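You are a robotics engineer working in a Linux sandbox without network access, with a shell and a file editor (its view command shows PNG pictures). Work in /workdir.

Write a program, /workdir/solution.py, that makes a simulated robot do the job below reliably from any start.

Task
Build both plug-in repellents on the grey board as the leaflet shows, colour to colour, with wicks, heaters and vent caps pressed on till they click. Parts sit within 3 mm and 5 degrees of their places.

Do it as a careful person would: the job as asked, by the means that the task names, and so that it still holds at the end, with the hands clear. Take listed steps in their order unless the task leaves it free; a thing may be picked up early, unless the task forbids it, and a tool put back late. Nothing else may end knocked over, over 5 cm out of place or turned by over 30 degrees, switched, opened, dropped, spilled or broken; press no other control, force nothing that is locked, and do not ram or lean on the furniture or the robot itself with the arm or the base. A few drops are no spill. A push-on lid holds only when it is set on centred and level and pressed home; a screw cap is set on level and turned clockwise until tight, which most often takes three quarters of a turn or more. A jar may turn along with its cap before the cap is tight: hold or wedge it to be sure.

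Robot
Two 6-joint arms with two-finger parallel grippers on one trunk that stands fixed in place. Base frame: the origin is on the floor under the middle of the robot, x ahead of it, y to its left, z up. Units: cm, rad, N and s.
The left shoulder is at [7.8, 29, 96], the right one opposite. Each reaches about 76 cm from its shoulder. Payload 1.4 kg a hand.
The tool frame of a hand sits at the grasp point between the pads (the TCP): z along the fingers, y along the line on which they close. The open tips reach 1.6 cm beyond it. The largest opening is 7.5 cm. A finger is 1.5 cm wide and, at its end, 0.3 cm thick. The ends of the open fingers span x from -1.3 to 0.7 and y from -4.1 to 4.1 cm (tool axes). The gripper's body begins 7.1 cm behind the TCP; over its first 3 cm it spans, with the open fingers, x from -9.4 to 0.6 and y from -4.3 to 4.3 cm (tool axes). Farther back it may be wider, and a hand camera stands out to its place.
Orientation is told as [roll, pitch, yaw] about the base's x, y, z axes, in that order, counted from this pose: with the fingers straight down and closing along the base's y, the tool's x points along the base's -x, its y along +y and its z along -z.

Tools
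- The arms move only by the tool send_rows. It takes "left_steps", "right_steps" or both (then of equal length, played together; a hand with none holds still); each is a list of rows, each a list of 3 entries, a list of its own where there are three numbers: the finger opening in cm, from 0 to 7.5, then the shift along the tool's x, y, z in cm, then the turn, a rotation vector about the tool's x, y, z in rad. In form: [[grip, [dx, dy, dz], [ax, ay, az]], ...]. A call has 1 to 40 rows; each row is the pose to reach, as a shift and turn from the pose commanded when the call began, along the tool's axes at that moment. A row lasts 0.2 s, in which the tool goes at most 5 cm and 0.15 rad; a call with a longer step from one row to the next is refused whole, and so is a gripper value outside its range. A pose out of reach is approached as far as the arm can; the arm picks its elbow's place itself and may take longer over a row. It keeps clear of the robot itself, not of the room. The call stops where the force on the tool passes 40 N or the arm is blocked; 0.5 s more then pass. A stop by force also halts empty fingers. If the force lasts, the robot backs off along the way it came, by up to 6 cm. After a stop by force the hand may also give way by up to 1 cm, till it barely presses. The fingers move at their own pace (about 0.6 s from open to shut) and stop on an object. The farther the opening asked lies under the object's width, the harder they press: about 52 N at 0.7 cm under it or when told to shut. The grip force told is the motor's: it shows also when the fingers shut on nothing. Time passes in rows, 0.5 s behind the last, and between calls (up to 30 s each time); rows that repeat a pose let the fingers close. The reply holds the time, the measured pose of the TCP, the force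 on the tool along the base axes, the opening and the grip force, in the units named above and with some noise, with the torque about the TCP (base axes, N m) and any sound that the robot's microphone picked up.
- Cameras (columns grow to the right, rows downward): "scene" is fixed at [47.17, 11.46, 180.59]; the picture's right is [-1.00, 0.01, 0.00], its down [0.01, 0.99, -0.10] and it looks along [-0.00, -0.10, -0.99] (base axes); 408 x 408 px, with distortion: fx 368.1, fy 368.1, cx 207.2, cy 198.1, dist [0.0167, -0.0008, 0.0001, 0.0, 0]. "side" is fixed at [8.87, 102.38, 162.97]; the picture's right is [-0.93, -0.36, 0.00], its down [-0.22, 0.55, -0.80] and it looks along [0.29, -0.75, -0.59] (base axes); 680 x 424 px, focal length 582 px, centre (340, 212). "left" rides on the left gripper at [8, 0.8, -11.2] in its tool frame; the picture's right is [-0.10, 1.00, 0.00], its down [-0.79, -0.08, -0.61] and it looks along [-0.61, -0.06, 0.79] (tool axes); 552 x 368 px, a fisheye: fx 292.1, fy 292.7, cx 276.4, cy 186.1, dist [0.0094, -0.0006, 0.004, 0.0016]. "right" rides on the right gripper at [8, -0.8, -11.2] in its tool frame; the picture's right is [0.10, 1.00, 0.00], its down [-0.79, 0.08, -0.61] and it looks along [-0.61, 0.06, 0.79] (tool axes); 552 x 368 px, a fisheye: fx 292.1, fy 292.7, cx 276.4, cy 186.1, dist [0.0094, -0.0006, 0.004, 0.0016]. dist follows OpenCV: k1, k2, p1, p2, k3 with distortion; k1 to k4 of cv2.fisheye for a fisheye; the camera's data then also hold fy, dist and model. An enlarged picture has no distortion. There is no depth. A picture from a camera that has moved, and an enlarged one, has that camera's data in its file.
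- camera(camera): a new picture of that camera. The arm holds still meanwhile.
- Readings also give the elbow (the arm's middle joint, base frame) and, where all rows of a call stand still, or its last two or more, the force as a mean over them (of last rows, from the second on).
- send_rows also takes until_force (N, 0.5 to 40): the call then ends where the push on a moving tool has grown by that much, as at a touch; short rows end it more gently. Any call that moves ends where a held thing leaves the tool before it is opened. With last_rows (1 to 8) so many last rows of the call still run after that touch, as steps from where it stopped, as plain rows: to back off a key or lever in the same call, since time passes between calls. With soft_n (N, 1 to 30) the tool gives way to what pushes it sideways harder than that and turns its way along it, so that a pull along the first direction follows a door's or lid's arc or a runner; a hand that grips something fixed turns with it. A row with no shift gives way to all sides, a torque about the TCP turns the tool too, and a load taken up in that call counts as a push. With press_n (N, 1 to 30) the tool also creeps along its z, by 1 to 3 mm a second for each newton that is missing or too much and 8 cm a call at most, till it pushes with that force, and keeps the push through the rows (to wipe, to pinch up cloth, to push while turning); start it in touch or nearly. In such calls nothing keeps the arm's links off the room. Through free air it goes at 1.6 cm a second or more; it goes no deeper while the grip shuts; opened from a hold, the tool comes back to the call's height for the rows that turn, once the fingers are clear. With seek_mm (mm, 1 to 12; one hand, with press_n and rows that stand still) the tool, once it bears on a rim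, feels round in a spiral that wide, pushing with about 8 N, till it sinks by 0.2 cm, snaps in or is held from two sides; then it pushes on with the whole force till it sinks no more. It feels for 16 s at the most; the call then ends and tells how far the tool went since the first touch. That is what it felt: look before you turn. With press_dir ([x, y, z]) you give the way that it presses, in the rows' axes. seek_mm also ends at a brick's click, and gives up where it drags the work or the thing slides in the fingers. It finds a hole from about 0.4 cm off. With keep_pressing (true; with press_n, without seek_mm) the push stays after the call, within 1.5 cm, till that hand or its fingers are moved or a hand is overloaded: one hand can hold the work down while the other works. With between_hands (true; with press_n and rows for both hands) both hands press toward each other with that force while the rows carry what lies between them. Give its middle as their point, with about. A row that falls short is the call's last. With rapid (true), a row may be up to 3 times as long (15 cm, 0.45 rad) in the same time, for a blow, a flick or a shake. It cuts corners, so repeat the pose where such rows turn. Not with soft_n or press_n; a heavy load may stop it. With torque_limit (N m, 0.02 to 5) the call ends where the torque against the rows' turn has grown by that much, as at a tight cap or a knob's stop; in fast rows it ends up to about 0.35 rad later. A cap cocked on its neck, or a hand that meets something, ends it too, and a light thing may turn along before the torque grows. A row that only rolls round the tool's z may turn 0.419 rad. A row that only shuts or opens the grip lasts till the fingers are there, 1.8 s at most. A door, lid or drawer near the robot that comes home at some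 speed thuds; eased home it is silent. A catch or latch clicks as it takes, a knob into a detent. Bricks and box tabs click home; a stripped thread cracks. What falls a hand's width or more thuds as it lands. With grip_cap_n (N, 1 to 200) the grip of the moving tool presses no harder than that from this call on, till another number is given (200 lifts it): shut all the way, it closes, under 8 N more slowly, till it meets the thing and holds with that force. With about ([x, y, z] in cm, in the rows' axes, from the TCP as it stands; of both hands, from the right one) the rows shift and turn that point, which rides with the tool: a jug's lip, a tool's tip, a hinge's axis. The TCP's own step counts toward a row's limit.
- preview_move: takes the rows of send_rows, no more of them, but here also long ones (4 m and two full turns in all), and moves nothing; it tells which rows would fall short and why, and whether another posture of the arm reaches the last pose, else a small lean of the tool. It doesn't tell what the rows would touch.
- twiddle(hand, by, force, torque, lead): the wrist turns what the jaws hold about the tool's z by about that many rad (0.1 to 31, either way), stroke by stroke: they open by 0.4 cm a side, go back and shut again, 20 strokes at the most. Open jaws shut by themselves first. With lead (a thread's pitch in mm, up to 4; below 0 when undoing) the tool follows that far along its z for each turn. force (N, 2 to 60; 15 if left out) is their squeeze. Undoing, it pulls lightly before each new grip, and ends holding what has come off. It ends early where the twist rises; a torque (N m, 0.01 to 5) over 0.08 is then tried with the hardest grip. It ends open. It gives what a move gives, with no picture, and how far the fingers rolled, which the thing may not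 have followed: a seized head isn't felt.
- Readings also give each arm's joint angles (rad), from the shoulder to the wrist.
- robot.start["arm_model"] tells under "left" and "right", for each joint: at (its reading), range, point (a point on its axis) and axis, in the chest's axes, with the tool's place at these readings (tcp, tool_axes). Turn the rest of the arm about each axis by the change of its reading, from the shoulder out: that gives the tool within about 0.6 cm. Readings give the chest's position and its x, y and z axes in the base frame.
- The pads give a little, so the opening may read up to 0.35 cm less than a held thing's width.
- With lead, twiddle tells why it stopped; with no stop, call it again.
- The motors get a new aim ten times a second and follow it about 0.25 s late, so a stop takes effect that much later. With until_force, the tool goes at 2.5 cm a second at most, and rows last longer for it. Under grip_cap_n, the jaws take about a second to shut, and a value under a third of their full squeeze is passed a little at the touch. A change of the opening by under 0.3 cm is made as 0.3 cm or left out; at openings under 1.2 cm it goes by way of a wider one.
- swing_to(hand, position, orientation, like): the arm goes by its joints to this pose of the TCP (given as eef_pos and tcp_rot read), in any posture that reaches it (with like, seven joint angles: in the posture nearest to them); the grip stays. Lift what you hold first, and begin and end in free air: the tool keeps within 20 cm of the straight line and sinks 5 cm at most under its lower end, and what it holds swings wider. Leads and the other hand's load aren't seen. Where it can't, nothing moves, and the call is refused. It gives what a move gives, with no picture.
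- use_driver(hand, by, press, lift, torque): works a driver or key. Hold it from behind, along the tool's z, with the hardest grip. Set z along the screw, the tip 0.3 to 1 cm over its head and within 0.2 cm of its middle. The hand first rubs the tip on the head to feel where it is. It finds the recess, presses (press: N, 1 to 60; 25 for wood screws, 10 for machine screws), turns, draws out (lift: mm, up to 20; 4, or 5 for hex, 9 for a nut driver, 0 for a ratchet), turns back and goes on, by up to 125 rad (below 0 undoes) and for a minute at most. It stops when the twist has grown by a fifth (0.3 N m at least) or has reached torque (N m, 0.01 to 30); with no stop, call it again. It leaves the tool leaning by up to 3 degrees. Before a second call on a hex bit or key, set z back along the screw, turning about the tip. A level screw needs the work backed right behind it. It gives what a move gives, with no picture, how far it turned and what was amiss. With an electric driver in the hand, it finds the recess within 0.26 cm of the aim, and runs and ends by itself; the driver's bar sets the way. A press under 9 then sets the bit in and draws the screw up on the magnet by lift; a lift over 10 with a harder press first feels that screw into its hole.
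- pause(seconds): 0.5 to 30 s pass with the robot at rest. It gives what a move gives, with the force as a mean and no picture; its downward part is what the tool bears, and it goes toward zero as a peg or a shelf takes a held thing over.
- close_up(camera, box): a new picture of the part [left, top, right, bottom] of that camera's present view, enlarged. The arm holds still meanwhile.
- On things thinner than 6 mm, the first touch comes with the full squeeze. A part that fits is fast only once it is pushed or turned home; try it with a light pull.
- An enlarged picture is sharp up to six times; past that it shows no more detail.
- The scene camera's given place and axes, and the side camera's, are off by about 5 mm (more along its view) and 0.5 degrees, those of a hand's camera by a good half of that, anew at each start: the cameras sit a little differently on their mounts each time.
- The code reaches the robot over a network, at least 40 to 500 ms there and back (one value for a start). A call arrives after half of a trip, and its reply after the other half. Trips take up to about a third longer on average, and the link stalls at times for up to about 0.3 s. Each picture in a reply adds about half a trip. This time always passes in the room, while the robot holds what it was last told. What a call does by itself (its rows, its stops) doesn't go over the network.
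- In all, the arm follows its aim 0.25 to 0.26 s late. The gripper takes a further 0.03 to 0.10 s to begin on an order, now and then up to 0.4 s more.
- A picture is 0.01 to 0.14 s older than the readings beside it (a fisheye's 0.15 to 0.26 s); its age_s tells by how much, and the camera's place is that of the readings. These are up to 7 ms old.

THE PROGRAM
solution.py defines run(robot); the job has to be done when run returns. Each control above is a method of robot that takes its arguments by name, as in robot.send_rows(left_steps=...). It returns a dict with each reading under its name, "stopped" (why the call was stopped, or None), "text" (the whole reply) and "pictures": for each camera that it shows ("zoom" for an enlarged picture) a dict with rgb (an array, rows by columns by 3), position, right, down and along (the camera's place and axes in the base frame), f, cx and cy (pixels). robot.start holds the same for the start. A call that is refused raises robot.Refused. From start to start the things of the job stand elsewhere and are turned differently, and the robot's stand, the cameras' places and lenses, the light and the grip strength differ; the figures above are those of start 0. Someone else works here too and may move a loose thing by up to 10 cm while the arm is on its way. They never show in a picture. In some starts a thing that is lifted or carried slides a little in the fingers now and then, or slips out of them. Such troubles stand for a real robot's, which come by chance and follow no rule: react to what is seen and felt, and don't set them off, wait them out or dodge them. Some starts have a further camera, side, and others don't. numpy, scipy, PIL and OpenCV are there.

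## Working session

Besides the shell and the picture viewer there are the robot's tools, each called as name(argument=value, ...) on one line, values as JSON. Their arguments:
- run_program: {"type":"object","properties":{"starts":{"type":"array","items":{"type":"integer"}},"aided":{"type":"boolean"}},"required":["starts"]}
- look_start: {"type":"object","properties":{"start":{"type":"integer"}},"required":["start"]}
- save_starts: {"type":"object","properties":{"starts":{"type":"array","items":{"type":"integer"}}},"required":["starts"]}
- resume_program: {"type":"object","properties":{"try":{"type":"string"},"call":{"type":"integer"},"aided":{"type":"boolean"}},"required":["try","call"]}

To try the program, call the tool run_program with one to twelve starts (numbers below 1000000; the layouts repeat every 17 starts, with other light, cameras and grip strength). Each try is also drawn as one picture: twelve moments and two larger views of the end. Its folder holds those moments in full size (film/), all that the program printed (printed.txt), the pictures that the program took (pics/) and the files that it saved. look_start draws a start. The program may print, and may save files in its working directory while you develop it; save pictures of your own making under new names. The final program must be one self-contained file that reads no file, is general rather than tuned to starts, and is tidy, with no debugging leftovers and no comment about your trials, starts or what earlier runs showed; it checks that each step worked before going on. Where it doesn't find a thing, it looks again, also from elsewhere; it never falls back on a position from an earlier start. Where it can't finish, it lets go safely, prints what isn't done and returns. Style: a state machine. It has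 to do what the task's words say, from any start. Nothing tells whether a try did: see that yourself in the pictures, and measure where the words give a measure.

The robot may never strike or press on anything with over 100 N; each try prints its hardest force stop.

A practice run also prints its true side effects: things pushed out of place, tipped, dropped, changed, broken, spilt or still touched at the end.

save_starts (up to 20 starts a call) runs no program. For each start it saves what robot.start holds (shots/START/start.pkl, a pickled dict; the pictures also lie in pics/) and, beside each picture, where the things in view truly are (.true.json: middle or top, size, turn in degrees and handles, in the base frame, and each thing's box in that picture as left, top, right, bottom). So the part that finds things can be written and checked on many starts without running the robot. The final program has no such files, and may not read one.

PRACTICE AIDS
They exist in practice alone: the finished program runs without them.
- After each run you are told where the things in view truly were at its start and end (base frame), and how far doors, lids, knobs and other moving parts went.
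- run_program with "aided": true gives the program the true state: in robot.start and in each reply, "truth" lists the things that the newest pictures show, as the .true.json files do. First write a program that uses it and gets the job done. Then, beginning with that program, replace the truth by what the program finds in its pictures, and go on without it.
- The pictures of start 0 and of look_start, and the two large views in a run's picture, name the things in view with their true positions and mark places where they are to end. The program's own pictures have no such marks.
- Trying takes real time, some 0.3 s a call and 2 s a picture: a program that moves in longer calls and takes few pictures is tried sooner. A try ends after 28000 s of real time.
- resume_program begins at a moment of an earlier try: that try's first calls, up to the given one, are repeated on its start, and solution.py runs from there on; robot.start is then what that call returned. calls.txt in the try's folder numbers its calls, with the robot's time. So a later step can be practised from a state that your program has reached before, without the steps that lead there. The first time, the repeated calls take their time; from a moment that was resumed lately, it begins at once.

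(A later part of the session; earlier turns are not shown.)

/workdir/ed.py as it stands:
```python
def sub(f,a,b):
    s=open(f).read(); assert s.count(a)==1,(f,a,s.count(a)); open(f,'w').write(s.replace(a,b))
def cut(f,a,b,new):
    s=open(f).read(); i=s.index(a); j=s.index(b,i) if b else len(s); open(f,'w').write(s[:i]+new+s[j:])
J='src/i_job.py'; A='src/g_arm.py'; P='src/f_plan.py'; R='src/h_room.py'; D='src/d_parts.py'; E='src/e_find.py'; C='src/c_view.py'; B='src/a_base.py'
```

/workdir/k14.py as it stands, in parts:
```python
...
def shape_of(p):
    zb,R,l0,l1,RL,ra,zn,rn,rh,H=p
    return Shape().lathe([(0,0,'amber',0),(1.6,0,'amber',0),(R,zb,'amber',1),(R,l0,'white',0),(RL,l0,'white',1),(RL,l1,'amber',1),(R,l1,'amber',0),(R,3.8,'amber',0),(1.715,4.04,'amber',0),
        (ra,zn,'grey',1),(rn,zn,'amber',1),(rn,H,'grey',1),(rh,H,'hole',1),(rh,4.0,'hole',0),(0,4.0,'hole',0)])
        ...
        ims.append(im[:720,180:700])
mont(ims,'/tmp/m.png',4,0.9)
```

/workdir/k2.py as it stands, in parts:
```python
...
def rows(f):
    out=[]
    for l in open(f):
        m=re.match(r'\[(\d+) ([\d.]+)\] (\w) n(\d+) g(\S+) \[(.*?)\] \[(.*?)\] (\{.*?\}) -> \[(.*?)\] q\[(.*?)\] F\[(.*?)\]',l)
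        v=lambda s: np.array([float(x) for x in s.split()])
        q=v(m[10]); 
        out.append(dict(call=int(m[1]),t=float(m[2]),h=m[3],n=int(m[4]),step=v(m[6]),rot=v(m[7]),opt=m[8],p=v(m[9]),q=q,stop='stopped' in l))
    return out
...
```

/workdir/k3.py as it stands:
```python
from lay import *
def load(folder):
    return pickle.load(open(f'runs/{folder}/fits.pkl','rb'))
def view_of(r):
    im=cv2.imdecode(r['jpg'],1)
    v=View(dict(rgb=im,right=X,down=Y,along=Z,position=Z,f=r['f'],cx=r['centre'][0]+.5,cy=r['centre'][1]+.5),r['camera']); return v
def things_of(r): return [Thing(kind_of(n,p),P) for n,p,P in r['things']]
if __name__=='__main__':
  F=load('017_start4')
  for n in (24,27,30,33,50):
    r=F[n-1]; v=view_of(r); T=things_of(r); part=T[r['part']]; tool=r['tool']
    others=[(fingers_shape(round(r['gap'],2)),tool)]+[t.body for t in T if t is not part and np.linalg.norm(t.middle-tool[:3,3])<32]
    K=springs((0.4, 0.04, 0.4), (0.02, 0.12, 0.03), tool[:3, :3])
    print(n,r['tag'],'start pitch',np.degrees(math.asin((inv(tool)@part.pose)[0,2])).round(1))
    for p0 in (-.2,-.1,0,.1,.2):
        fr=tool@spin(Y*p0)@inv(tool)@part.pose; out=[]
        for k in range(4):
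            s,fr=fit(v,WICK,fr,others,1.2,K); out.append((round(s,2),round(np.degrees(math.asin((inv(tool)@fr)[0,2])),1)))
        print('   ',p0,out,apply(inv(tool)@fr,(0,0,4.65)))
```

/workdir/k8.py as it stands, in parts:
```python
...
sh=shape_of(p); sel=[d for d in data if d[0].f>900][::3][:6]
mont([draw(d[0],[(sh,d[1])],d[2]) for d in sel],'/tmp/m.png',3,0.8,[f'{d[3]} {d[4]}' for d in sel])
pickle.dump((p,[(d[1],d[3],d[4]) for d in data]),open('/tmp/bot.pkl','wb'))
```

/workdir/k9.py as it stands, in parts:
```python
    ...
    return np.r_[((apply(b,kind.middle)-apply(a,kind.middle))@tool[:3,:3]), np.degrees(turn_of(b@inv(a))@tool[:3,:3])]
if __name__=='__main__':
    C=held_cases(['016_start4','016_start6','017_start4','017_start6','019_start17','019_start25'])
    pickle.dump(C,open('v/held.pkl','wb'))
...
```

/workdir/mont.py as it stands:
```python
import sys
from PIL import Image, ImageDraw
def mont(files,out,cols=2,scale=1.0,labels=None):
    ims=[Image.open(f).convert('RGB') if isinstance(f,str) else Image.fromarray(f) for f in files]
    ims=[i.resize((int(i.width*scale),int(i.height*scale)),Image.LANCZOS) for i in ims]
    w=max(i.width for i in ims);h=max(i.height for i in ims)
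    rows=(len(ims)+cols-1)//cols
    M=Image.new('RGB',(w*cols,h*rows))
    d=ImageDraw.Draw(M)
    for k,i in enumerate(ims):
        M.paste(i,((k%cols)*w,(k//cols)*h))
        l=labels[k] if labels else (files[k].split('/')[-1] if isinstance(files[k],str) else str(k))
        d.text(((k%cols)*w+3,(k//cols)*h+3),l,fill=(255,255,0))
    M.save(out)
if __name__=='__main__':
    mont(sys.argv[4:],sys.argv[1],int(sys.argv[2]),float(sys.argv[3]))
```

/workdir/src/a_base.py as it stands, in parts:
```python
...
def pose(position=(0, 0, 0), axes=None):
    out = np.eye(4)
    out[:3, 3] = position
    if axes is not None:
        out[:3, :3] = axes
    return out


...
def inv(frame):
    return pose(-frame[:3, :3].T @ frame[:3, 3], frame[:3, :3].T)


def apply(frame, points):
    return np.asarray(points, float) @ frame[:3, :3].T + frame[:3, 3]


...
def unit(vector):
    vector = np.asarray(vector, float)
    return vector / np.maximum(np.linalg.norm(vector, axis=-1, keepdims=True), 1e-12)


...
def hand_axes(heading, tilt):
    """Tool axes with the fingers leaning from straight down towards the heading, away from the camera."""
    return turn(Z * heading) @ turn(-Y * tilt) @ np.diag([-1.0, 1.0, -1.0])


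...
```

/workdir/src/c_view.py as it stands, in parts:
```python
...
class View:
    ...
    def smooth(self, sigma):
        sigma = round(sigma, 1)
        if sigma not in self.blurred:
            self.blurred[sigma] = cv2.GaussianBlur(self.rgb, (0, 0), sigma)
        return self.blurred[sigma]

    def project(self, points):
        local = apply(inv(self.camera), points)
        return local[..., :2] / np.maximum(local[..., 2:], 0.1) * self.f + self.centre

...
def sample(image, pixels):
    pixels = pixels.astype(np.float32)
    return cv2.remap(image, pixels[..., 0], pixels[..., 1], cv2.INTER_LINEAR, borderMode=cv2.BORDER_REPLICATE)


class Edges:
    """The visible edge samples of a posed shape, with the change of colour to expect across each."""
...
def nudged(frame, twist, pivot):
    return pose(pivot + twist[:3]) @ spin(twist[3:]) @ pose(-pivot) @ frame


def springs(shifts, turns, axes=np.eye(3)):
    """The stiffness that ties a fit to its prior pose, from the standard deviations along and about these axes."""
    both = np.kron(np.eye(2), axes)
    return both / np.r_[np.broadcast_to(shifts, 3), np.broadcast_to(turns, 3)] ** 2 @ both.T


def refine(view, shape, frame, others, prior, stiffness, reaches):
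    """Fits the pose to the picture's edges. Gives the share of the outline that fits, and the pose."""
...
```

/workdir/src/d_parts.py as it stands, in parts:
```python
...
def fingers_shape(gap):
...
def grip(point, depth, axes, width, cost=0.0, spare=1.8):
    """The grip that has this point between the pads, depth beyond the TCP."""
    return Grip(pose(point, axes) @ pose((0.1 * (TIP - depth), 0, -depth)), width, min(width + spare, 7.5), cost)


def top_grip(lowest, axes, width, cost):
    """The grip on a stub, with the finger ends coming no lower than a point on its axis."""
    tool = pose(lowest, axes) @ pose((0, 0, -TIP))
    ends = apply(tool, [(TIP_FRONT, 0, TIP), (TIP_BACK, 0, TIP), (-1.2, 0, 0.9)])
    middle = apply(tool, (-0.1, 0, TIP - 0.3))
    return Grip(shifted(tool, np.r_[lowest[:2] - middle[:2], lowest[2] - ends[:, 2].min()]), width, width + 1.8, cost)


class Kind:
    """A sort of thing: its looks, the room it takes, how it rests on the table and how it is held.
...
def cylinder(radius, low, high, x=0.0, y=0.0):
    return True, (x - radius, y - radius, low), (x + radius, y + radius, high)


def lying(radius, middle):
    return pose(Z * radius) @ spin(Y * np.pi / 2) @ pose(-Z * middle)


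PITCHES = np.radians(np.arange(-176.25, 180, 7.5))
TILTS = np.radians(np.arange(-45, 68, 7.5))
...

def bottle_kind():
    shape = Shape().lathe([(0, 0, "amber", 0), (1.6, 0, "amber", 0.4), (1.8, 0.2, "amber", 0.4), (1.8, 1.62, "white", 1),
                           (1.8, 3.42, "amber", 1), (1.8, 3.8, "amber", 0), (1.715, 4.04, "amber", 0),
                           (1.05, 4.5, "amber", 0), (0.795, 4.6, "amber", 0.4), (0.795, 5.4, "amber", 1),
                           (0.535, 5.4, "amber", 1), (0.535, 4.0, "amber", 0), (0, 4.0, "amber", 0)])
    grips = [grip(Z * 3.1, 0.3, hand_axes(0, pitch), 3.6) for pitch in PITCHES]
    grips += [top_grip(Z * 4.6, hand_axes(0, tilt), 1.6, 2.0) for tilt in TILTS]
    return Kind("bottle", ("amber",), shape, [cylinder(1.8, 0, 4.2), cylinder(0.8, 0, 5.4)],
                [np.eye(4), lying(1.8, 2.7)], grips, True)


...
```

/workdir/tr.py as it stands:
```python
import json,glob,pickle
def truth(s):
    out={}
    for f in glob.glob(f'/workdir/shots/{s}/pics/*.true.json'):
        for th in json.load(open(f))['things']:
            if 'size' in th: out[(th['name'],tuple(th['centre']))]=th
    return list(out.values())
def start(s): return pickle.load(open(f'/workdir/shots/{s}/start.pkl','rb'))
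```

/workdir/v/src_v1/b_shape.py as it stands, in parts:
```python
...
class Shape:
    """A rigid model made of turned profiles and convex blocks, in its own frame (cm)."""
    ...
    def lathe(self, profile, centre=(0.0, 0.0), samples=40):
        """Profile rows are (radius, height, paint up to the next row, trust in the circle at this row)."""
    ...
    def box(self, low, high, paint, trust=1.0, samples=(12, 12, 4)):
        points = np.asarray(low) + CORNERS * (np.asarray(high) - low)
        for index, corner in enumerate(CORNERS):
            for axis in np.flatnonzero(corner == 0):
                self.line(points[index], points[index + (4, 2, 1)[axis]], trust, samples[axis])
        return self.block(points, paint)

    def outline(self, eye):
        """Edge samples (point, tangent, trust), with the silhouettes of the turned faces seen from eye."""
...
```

```bash
cd /workdir && python3 - <<'EOF'
from ed import *
cut(D,'def bottle_kind():','    return Kind("bottle"','''def bottle_kind():
    shape = Shape().lathe([(0, 0, "amber", 0), (1.57, 0, "amber", 0.3), (1.75, 0.18, "amber", 1), (1.755, 1.57, "amber", 0),
                           (1.768, 1.59, "white", 1), (1.768, 3.41, "amber", 1), (1.75, 3.43, "amber", 0),
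                           (1.75, 3.8, "amber", 0), (1.68, 4.04, "amber", 0), (1.06, 4.6, "unknown", 0.3),
                           (0.768, 4.6, "amber", 0.4), (0.768, 5.4, "unknown", 0.6), (0.505, 5.4, "amber", 0.6),
                           (0.505, 4.0, "amber", 0), (0, 4.0, "amber", 0)])
    grips = [grip(Z * 3.1, 0.3, hand_axes(0, pitch), 3.5) for pitch in PITCHES]
    grips += [top_grip(Z * 4.6, hand_axes(0, tilt), 1.55, 2.0) for tilt in TILTS]
''')
sub(D,'[cylinder(1.8, 0, 4.2), cylinder(0.8, 0, 5.4)],\n                [np.eye(4), lying(1.8, 2.7)]','[cylinder(1.77, 0, 4.2), cylinder(0.8, 0, 5.4)],\n                [np.eye(4), lying(1.77, 2.7)]')
EOF
python3 k11.py | cut -c1-100
```

```text
   -1.2 slide 0.36 share 0.39 depth -1.19 [ 0.47 -0.04 -1.14  1.17 -5.1  -0.31]
   -1.0 slide 0.40 share 0.48 depth -0.84 [ 0.29  0.02 -0.82  0.38 -3.97  0.33]
   -0.8 slide 0.45 share 0.56 depth -0.46 [ 0.13  0.01 -0.47  0.22 -2.12  0.18]
   -0.6 slide 0.51 share 0.65 depth -0.27 [ 0.05  0.   -0.3   0.05 -1.23  0.05]
   -0.4 slide 0.61 share 0.87 depth -0.14 [-0.01 -0.   -0.18  0.12 -0.48 -0.06]
   -0.2 slide 0.67 share 0.87 depth -0.14 [-0.01 -0.   -0.18  0.11 -0.49 -0.07]
   -0.0 slide 0.71 share 0.87 depth -0.14 [-0.01 -0.   -0.18  0.1  -0.48 -0.09]
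   0.2 slide 0.69 share 0.87 depth -0.14 [-0.01 -0.   -0.18  0.09 -0.48 -0.1 ]
   0.4 slide 0.63 share 0.67 depth 0.08 [-0.1  -0.01  0.02 -0.02  0.66  0.03]
   0.6 slide 0.57 share 0.58 depth 0.46 [-0.26 -0.03  0.38 -0.03  2.77  0.04]
   0.8 slide 0.52 share 0.60 depth 0.66 [-0.34 -0.04  0.56 -0.02  3.91  0.01]
   1.0 slide 0.46 share 0.55 depth 0.97 [-0.48 -0.05  0.85 -0.01  5.49 -0.04]
   1.2 slide 0.43 share 0.54 depth 1.06 [-0.51 -0.05  0.93 -0.12  6.02  0.11]
016_start4 3 1.3s
   -1.2 slide 0.37 share 0.31 depth -1.19 [ 0.46  0.21 -1.14 -0.65 -2.81 -1.04]
   -1.0 slide 0.39 share 0.37 depth -1.07 [ 0.39  0.02 -1.04 -0.51 -3.69  0.02]
   -0.8 slide 0.41 share 0.44 depth -0.91 [ 0.33  0.1  -0.89 -0.42 -5.34 -0.42]
   -0.6 slide 0.45 share 0.50 depth -0.46 [ 0.13  0.1  -0.48 -0.3  -3.75 -0.2 ]
   -0.4 slide 0.53 share 0.57 depth -0.15 [ 0.    0.13 -0.18 -0.51 -2.   -0.3 ]
   -0.2 slide 0.63 share 0.83 depth 0.14 [-0.11  0.14  0.08 -0.48 -0.6  -0.3 ]
   -0.0 slide 0.69 share 0.83 depth 0.14 [-0.11  0.14  0.08 -0.47 -0.6  -0.29]
   0.2 slide 0.72 share 0.83 depth 0.14 [-0.11  0.14  0.08 -0.46 -0.6  -0.27]
   0.4 slide 0.72 share 0.83 depth 0.14 [-0.11  0.14  0.08 -0.45 -0.59 -0.25]
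   0.6 slide 0.65 share 0.65 depth 0.34 [-0.19  0.16  0.27 -0.38  0.44 -0.32]
   0.8 slide 0.55 share 0.65 depth 0.58 [-0.29  0.18  0.5  -0.41  1.65 -0.58]
   1.0 slide 0.51 share 0.62 depth 0.84 [-0.39  0.19  0.74 -0.34  3.05 -0.62]
   1.2 slide 0.48 share 0.59 depth 1.01 [-0.46  0.2   0.9  -0.37  4.04 -0.57]
017_start4 12 1.2s
   -1.2 slide 0.36 share 0.41 depth -1.07 [ 0.45  0.15 -0.98 -0.53 -3.08 -0.21]
   -1.0 slide 0.40 share 0.40 depth -0.98 [ 0.41  0.13 -0.9  -0.39 -3.42 -0.28]
   -0.8 slide 0.45 share 0.50 depth -0.48 [ 0.18  0.03 -0.45  0.33 -2.14 -0.44]
   -0.6 slide 0.50 share 0.51 depth -0.47 [ 0.17  0.03 -0.44  0.42 -2.13 -0.5 ]
   -0.4 slide 0.57 share 0.84 depth -0.08 [ 0.01  0.   -0.09  0.22 -0.66 -0.13]
   -0.2 slide 0.66 share 0.84 depth -0.08 [ 0.01  0.   -0.09  0.21 -0.65 -0.14]
   -0.0 slide 0.69 share 0.85 depth -0.08 [ 0.01  0.   -0.09  0.21 -0.66 -0.16]
   0.2 slide 0.68 share 0.84 depth -0.08 [ 0.01  0.   -0.09  0.2  -0.65 -0.17]
   0.4 slide 0.61 share 0.63 depth 0.28 [-0.14 -0.02  0.24  0.17  0.75 -0.14]
   0.6 slide 0.58 share 0.63 depth 0.34 [-0.16 -0.02  0.3   0.16  1.   -0.16]
   0.8 slide 0.52 share 0.60 depth 0.53 [-0.24 -0.03  0.48  0.13  1.77 -0.16]
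   1.0 slide 0.47 share 0.59 depth 0.72 [-0.32 -0.04  0.65  0.12  2.52 -0.16]
   1.2 slide 0.45 share 0.51 depth 1.14 [-0.49 -0.06  1.04  0.11  4.22 -0.16]
017_start6 4 1.1s
   -1.2 slide 0.32 share 0.31 depth -1.49 [ 0.87  0.08 -1.22 -0.93  0.51  0.09]
   -1.0 slide 0.34 share 0.32 depth -0.92 [ 0.46 -0.3  -0.79  1.34 -2.07 -0.22]
   -0.8 slide 0.39 share 0.39 depth -0.51 [ 0.19  0.01 -0.5  -0.46 -3.98 -0.2 ]
   -0.6 slide 0.38 share 0.45 depth -0.34 [ 0.08 -0.01 -0.36 -0.3  -4.22  0.02]
   -0.4 slide 0.45 share 0.85 depth 0.11 [-0.07 -0.02  0.08  0.31 -0.2   0.33]
   -0.2 slide 0.57 share 0.85 depth 0.11 [-0.07 -0.02  0.08  0.16 -0.19  0.16]
   -0.0 slide 0.64 share 0.85 depth 0.11 [-0.07 -0.02  0.08  0.16 -0.19  0.17]
   0.2 slide 0.68 share 0.84 depth 0.11 [-0.07 -0.02  0.08  0.02 -0.18 -0.  ]
   0.4 slide 0.69 share 0.84 depth 0.11 [-0.07 -0.02  0.08  0.03 -0.18  0.01]
   0.6 slide 0.63 share 0.85 depth 0.11 [-0.07 -0.02  0.09  0.03 -0.18  0.01]
   0.8 slide 0.51 share 0.68 depth 0.27 [-0.13 -0.01  0.24  0.23  1.2   0.06]
   1.0 slide 0.48 share 0.68 depth 0.25 [-0.12 -0.01  0.22  0.06  1.01 -0.06]
   1.2 slide 0.43 share 0.65 depth 0.27 [-0.13 -0.01  0.24  0.06  1.07 -0.06]
017_start6 11 1.2s
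   -1.2 slide 0.30 share 0.39 depth -1.30 [ 0.7  -0.17 -1.1   0.47 -2.84  0.91]
   -1.0 slide 0.31 share 0.38 depth -0.90 [ 0.44 -0.14 -0.8   0.19  0.78  0.63]
   -0.8 slide 0.33 share 0.53 depth -0.37 [ 0.29 -0.09 -0.25  0.37 -3.79  0.55]
   -0.6 slide 0.36 share 0.71 depth -0.05 [ 0.13 -0.01  0.02  0.17 -3.99  0.34]
   -0.4 slide 0.38 share 0.74 depth 0.01 [ 0.1  -0.01  0.08  0.23 -3.73  0.3 ]
   -0.2 slide 0.42 share 0.92 depth 0.33 [-0.04  0.01  0.37 -0.06 -2.46  0.21]
   -0.0 slide 0.49 share 0.92 depth 0.33 [-0.04  0.02  0.37 -0.17 -2.44  0.06]
   0.2 slide 0.54 share 0.92 depth 0.34 [-0.05  0.02  0.38 -0.18 -2.42  0.06]
   0.4 slide 0.57 share 0.92 depth 0.34 [-0.05  0.02  0.38 -0.17 -2.37  0.04]
   0.6 slide 0.60 share 0.92 depth 0.35 [-0.05  0.01  0.39 -0.17 -2.33  0.03]
   0.8 slide 0.62 share 0.92 depth 0.36 [-0.05  0.01  0.39 -0.18 -2.3   0.02]
   1.0 slide 0.60 share 0.92 depth 0.36 [-0.06  0.01  0.4  -0.17 -2.27  0.01]
   1.2 slide 0.59 share 0.75 depth 0.85 [-0.26 -0.01  0.85  0.02 -0.72 -0.12]
019_start25 14 1.1s
   -1.2 slide 0.31 share 0.23 depth -1.21 [ 0.61 -0.13 -1.05  0.66 -1.21  0.52]
   -1.0 slide 0.32 share 0.25 depth -1.05 [ 0.55 -0.12 -0.9   0.46 -1.54  0.63]
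   -0.8 slide 0.33 share 0.26 depth -0.62 [ 0.34 -0.08 -0.53  0.63 -0.11  0.16]
   -0.6 slide 0.35 share 0.36 depth -0.26 [ 0.25 -0.09 -0.15 -0.15 -3.16  0.87]
   -0.4 slide 0.38 share 0.43 depth -0.17 [ 0.19  0.07 -0.07 -0.51 -3.16 -0.22]
   -0.2 slide 0.42 share 0.45 depth -0.13 [ 0.16  0.05 -0.04 -0.58 -2.88  0.08]
   -0.0 slide 0.47 share 0.87 depth 0.29 [-0.01  0.01  0.34 -0.02 -2.59 -0.03]
   0.2 slide 0.54 share 0.87 depth 0.29 [-0.01  0.01  0.34 -0.05 -2.58 -0.02]
   0.4 slide 0.61 share 0.87 depth 0.29 [-0.01  0.01  0.34 -0.04 -2.57 -0.03]
   0.6 slide 0.68 share 0.87 depth 0.29 [-0.01  0.01  0.34 -0.08 -2.56 -0.03]
   0.8 slide 0.67 share 0.87 depth 0.29 [-0.02  0.    0.35 -0.02 -2.55 -0.07]
   1.0 slide 0.67 share 0.68 depth 0.72 [-0.19 -0.01  0.74 -0.05 -1.14 -0.05]
   1.2 slide 0.64 share 0.66 depth 0.97 [-0.3  -0.02  0.97 -0.08 -0.23 -0.05]
019_start25 23 1.2s
```

```bash
cd /workdir && python3 - <<'EOF'
import tr
for t in tr.truth(0): print(t['name'],t['size'],t.get('foot_top_z'))
EOF
cat > k15.py <<'EOF'
from k9 import *
def strongest(view,e,reach):
    offs=np.arange(-reach-1,reach+1.1,.5); along=e.across[:,None,::-1]*[1,-1]; sp=e.pixels[:,None]+offs[:,None]*e.across[:,None]
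    im=view.smooth(1.0)**0.7; prof=sum(sample(im,sp+k*along) for k in (-2,0,2))/3
    sl=np.linalg.norm(prof[:,2:]-prof[:,:-2],axis=-1)/np.linalg.norm(prof[:,1:-1],axis=-1).mean(1)[:,None]; b=(sl[:,1:-1]*np.exp(-.5*(offs[2:-2]/reach)**2)).argmax(1)+1; i=np.arange(len(b))
    l,m,r=sl[i,b-1],sl[i,b],sl[i,b+1]; ok=(m>=l)&(m>=r)&(m>0.012)
    return offs[b+1]+.5*np.clip(.5*(l-r)/np.minimum(l-2*m+r,-1e-9),-1,1),ok
def gather(tag,fmin,folders=('016_start4','016_start6','017_start4','017_start6','019_start17','019_start25'),least=0.55):
    data=[]
    for folder in folders:
        F=load(folder)
        for r,nx in zip(F,F[1:]+[None]):
            if r['tag']!=tag or r['f']<fmin: continue
            if nx is not None and nx['tag']==tag and np.allclose(nx['camera'],r['camera']) and nx['f']==r['f']: continue
            T=things_of(r); part=min([t for t in T if t.kind.name==tag],key=lambda t:np.linalg.norm(t.pose[:3,3]-r['frame'][:3,3]))
            others=[(fingers_shape(round(r['gap'],2)),r['tool'])]+[t.body for t in T if t is not part and np.linalg.norm(t.middle-r['tool'][:3,3])<32]
            v=view_of(r); s,fr=refine(v,part.kind.shape,r['frame'],others,r['frame'],springs(1,.1),(.15,.1,.05))
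            if s>least: data.append([v,fr,others,folder,r['n'],part.kind,fr,s])
    return data
def bundle(data,P,shape_of,fixed,reaches=(6,5,4,4,3,3,2,2,2,2)):
    names=list(P); p=np.array(list(P.values()),float); p0=p.copy()
    mk=lambda p,k: shape_of(k.paints[0],**dict(zip(names,p)))
    for reach in reaches:
        S={k:[mk(p,k)]+[mk(p+1e-4*np.eye(len(p))[j],k) for j in range(len(p))] for k in {d[5] for d in data}}
        n=len(p)+6*len(data); Hs=np.zeros((n,n)); g=np.zeros(n); allr=[]
        for i,d in enumerate(data):
            v,fr,oth=d[:3]; sh,*shs=S[d[5]]; e=Edges(v,sh,fr,oth); o,ok=strongest(v,e,reach); idx,t,a=e.index[ok],(e.pixels+o[:,None]*e.across)[ok],e.across[ok]
            N=len(sh.outline(apply(inv(fr),v.camera[:3,3])))
            def res(q,s):
                f=nudged(fr,q,apply(fr,d[5].middle)); rows=s.outline(apply(inv(f),v.camera[:3,3]))
                if len(rows)!=N: return np.zeros(len(idx))+np.nan
                return ((v.project(apply(f,rows[idx,:3]))-t)*a).sum(1)
            r0=res(np.zeros(6),sh); Jm=np.zeros((len(r0),n))
            for k in range(len(p)): Jm[:,k]=np.nan_to_num((res(np.zeros(6),shs[k])-r0)/1e-4)
            for k in range(6): Jm[:,len(p)+6*i+k]=(res(1e-4*np.eye(6)[k],sh)-r0)/1e-4
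            w=1/(1+(r0/(0.5*reach))**2)**2; Hs+=Jm.T*w@Jm; g+=Jm.T@(w*r0); allr.append(r0)
        pr=np.r_[np.full(len(p),1/0.05**2),np.tile([1,1,1,100,100,100],len(data))]
        for f in fixed: pr[names.index(f)]=1e10
        g[:len(p)]+=pr[:len(p)]*(p-p0)
        dx=-np.linalg.solve(Hs+np.diag(pr),g); p=p+dx[:len(p)]
        for i,d in enumerate(data): d[1]=nudged(d[1],dx[len(p)+6*i:][:6],apply(d[1],d[5].middle))
        print(reach,np.median(np.abs(np.concatenate(allr))).round(2),dict(zip(names,p.round(3).tolist())))
    print('depth change',np.array([(apply(d[1],d[5].middle)-apply(d[6],d[5].middle))@unit(apply(d[6],d[5].middle)-d[0].camera[:3,3]) for d in data]).round(2))
    ims=[]; sel=sorted(data,key=lambda d:(d[3],d[4])); sel=sel[::max(1,len(sel)//8)][:8]
    for d in sel:
        v=d[0]; im=cv2.resize((255*(v.rgb/v.rgb.max())**0.6).astype(np.uint8),None,fx=2,fy=2,interpolation=cv2.INTER_CUBIC); e=Edges(v,mk(p,d[5]),d[1],d[2])
        for q in e.pixels: cv2.circle(im,tuple((((q+.5)*2-.5)*16).astype(int)),24,(255,0,0),-1,cv2.LINE_AA,4)
        c=2*(e.pixels.min(0)+e.pixels.max(0))/2; R=np.ptp(e.pixels,axis=0).max()*1.15; k=230/R
        ims.append(cv2.warpAffine(im,np.array([[k,0,230-k*c[0]],[0,k,230-k*c[1]]]),(460,460),flags=cv2.INTER_AREA))
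    mont(ims,'/tmp/m.png',4,1,[f'{d[3]} {d[4]}' for d in sel])
if __name__=='__main__':
  tag=sys.argv[1]; data=gather(tag,float(sys.argv[2])); print(len(data),[round(d[7],2) for d in data])
  if tag=='wick':
    def sh(c,r0,c0,r,zi,ri,z0,R,z2,R2,z1,c1,r1,H): return Shape().lathe([(0,0,'black',0),(r0,0,'black',1),(r,c0,'black',0),(r,zi,'hole',0),(ri,zi,'grey',0),(ri,z0,'white',.5),(R,z0,'white',1),(R,z2,'white',.7),(R2,z1,'white',.7),(r,z1,'black',1),(r,c1,'black',0),(r1,H,'black',1),(0,H,'black',0)])
    bundle(data,dict(r0=.25,c0=.25,r=.35,zi=4.9,ri=.88,z0=4,R=1.15,z2=5.22,R2=1.07,z1=5.3,c1=6.85,r1=.25,H=7.1),sh,['H'])
  if tag=='cap':
    def sh(c,ri,R,H,rh,zi): return Shape().lathe([(ri,0,c,1),(R,0,c,1),(R,H,c,1),(rh,H,c,1),(rh,zi,c,1),(ri,zi,c,.5),(ri,0,c,0)])
    bundle(data,dict(ri=1.55,R=2.1,H=1.7,rh=.59,zi=1.0),sh,['R'])
  if tag=='heater':
    def sh(c,R,Rb,b0,b1,H,rs,H2,rh,w,L,h0,h):
        s=Shape().lathe([(1.3,0,'white',1),(R,0,'white',1),(R,b0,c,0),(Rb,b0,c,1),(Rb,b1,c,1),(R,b1,'white',0),(R,H,'white',1),(rs,H,'grey',1),(rs,H2,'grey',1),(rh,H2,'grey',1),(rh,2,'hole',0),(1.3,2,'hole',0),(1.3,0,'hole',0)])
        return s.box((-w,1.7,h0),(w,L,h),c,.7,(10,14,7))
    bundle(data,dict(R=2.5,Rb=2.51,b0=.37,b1=2.57,H=3.,rs=1.5,H2=3.8,rh=.635,w=1.74,L=6.85,h0=0,h=2.42),sh,['R'])
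EOF
python3 k15.py wick 560
```

```text
repellent board [22.0, 12.5, 6.4] [74.0, 80.4]
refill bottle [3.6, 3.6, 5.4] [74.0, 79.4]
refill bottle [3.6, 3.6, 5.4] [74.0, 79.4]
wick plug [2.3, 2.3, 7.1] [74.0, 76.3]
orange heater [5.0, 9.4, 5.6] [76.9, 82.5]
orange vent cap [4.2, 4.2, 1.7] [74.0, 75.7]
wick plug [2.3, 2.3, 7.1] [74.0, 76.3]
blue heater [5.0, 9.4, 5.6] [76.9, 82.5]
blue vent cap [4.2, 4.2, 1.7] [74.0, 75.7]
parts block [6.0, 17.0, 4.7] [74.0, 78.7]
parts block [6.0, 17.0, 4.7] [74.0, 78.7]
41 [0.74, 0.67, 0.77, 0.8, 0.77, 0.82, 0.83, 0.87, 0.87, 0.79, 0.8, 0.76, 0.71, 0.71, 0.82, 0.82, 0.85, 0.85, 0.67, 0.61, 0.7, 0.83, 0.81, 0.87, 0.86, 0.81, 0.83, 0.83, 0.86, 0.86, 0.85, 0.86, 0.75, 0.86, 0.85, 0.63, 0.72, 0.71, 0.83, 0.84, 0.83]
6 0.41 {'r0': 0.24, 'c0': 0.25, 'r': 0.35, 'zi': 4.9, 'ri': 0.893, 'z0': 3.989, 'R': 1.16, 'z2': 5.236, 'R2': 1.095, 'z1': 5.308, 'c1': 6.85, 'r1': 0.253, 'H': 7.1}
5 0.35 {'r0': 0.226, 'c0': 0.25, 'r': 0.35, 'zi': 4.9, 'ri': 0.897, 'z0': 3.99, 'R': 1.161, 'z2': 5.241, 'R2': 1.103, 'z1': 5.312, 'c1': 6.85, 'r1': 0.253, 'H': 7.1}
4 0.34 {'r0': 0.216, 'c0': 0.25, 'r': 0.35, 'zi': 4.9, 'ri': 0.895, 'z0': 3.994, 'R': 1.159, 'z2': 5.241, 'R2': 1.104, 'z1': 5.314, 'c1': 6.85, 'r1': 0.253, 'H': 7.1}
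4 0.33 {'r0': 0.217, 'c0': 0.25, 'r': 0.35, 'zi': 4.9, 'ri': 0.896, 'z0': 3.994, 'R': 1.161, 'z2': 5.241, 'R2': 1.107, 'z1': 5.315, 'c1': 6.85, 'r1': 0.252, 'H': 7.1}
3 0.28 {'r0': 0.217, 'c0': 0.25, 'r': 0.35, 'zi': 4.9, 'ri': 0.898, 'z0': 3.997, 'R': 1.161, 'z2': 5.23, 'R2': 1.104, 'z1': 5.315, 'c1': 6.85, 'r1': 0.252, 'H': 7.1}
3 0.23 {'r0': 0.217, 'c0': 0.25, 'r': 0.35, 'zi': 4.9, 'ri': 0.897, 'z0': 3.998, 'R': 1.162, 'z2': 5.223, 'R2': 1.104, 'z1': 5.316, 'c1': 6.85, 'r1': 0.25, 'H': 7.1}
2 0.18 {'r0': 0.217, 'c0': 0.25, 'r': 0.35, 'zi': 4.9, 'ri': 0.897, 'z0': 3.999, 'R': 1.162, 'z2': 5.221, 'R2': 1.104, 'z1': 5.316, 'c1': 6.85, 'r1': 0.25, 'H': 7.1}
2 0.17 {'r0': 0.215, 'c0': 0.25, 'r': 0.35, 'zi': 4.9, 'ri': 0.896, 'z0': 3.999, 'R': 1.162, 'z2': 5.218, 'R2': 1.102, 'z1': 5.315, 'c1': 6.85, 'r1': 0.25, 'H': 7.1}
2 0.17 {'r0': 0.218, 'c0': 0.25, 'r': 0.35, 'zi': 4.9, 'ri': 0.898, 'z0': 3.999, 'R': 1.161, 'z2': 5.216, 'R2': 1.101, 'z1': 5.314, 'c1': 6.85, 'r1': 0.25, 'H': 7.1}
2 0.17 {'r0': 0.219, 'c0': 0.25, 'r': 0.35, 'zi': 4.9, 'ri': 0.897, 'z0': 3.999, 'R': 1.161, 'z2': 5.216, 'R2': 1.101, 'z1': 5.315, 'c1': 6.85, 'r1': 0.25, 'H': 7.1}
depth change [ 0.17 -0.04  0.09  0.08  0.02  0.14  0.11  0.12  0.11  0.16  0.2   0.1   0.08  0.07  0.09  0.09  0.11  0.11  0.15  0.15  0.17  0.03  0.03  0.13  0.12  0.11  0.1   0.11
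  0.13  0.13  0.12  0.12  0.17  0.1   0.07  0.13  0.07  0.12  0.02  0.02  0.02]
```

View /tmp/m.png

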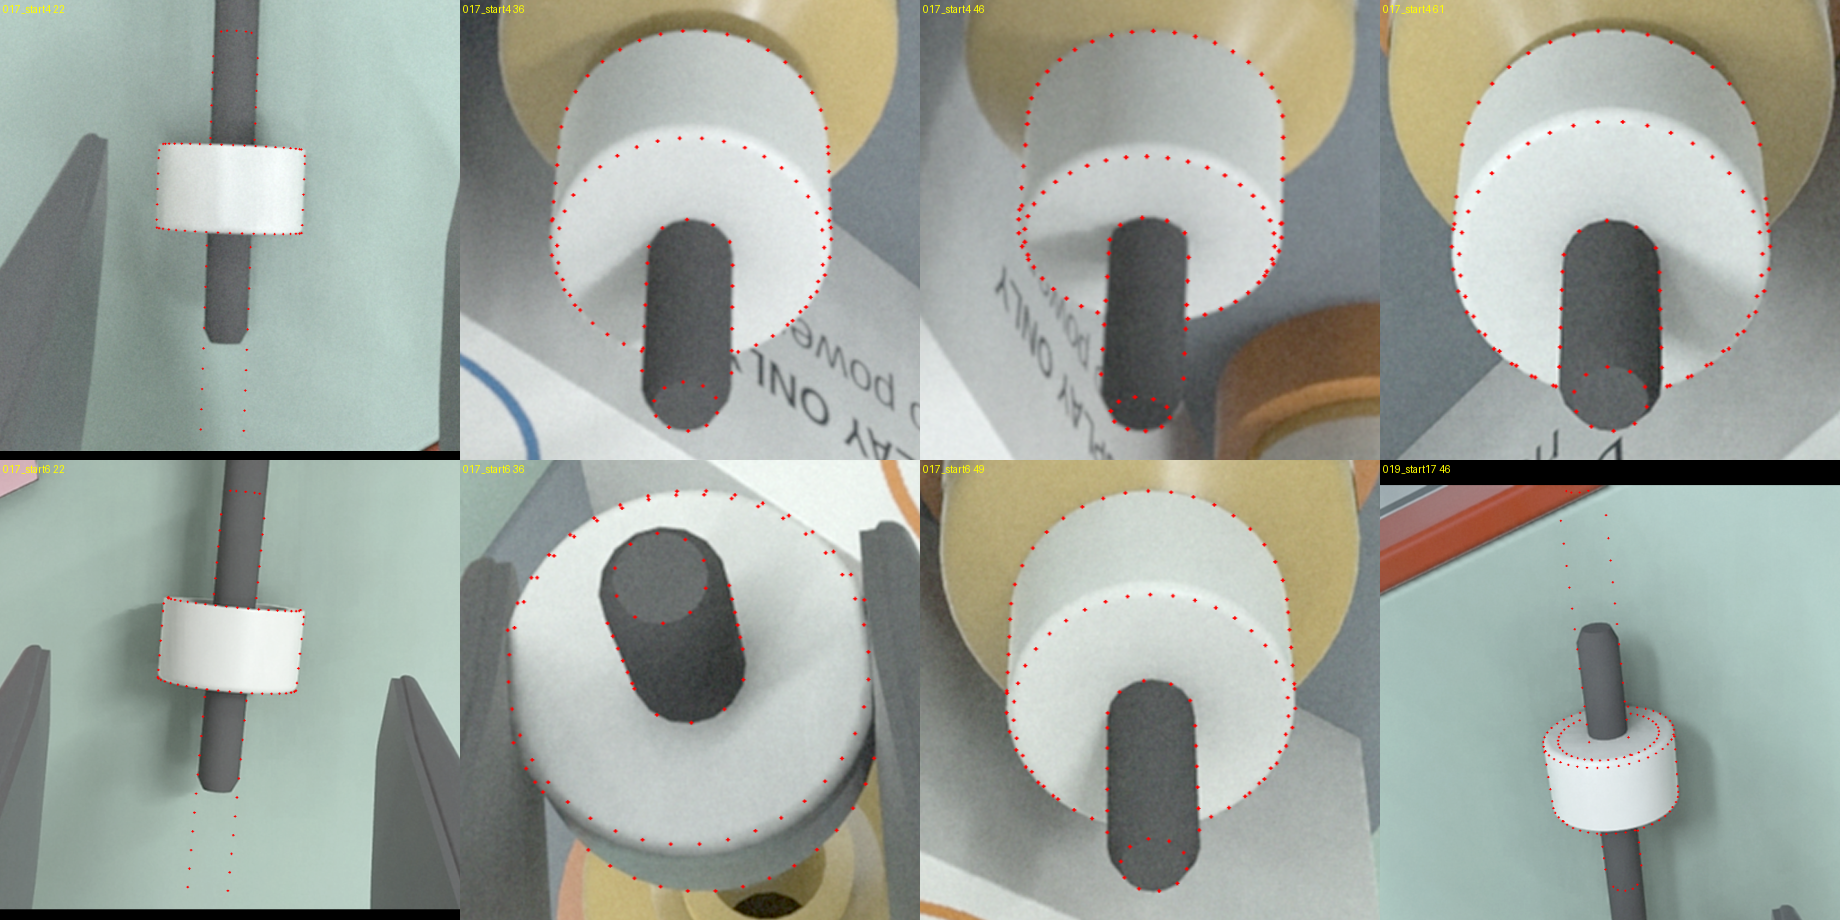

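```bash
cd /workdir && python3 k15.py cap 560 | tail -4; cp /tmp/m.png /tmp/m1.png; python3 k15.py heater 450 | tail -4; python3 mont.py /tmp/m2.png 1 0.8 /tmp/m1.png /tmp/m.png
```

```text
2 0.12 {'ri': 1.596, 'R': 2.1, 'H': 1.707, 'rh': 0.59, 'zi': 1.008}
2 0.12 {'ri': 1.597, 'R': 2.1, 'H': 1.707, 'rh': 0.59, 'zi': 1.007}
depth change [0.02 0.01 0.01 0.02 0.02 0.02 0.03 0.03 0.02 0.02 0.02 0.01 0.02 0.02 0.02 0.02 0.03 0.01 0.01 0.02 0.01 0.01 0.01 0.01 0.02 0.02 0.02 0.   0.02 0.02 0.01 0.03 0.02
 0.02 0.02 0.03]
2 0.12 {'R': 2.5, 'Rb': 2.515, 'b0': 0.408, 'b1': 2.599, 'H': 3.01, 'rs': 1.495, 'H2': 3.804, 'rh': 0.632, 'w': 1.752, 'L': 6.844, 'h0': 0.128, 'h': 2.467}
2 0.13 {'R': 2.5, 'Rb': 2.515, 'b0': 0.408, 'b1': 2.599, 'H': 3.011, 'rs': 1.495, 'H2': 3.805, 'rh': 0.632, 'w': 1.752, 'L': 6.843, 'h0': 0.13, 'h': 2.468}
depth change [ 0.01  0.01  0.    0.    0.01 -0.01  0.01 -0.   -0.    0.   -0.   -0.01 -0.    0.02  0.01  0.01 -0.04 -0.03  0.    0.01 -0.03 -0.03 -0.03 -0.   -0.   -0.03  0.01 -0.
 -0.3  -0.07  0.1   0.05 -0.01  0.01 -0.01 -0.02 -0.01]
```

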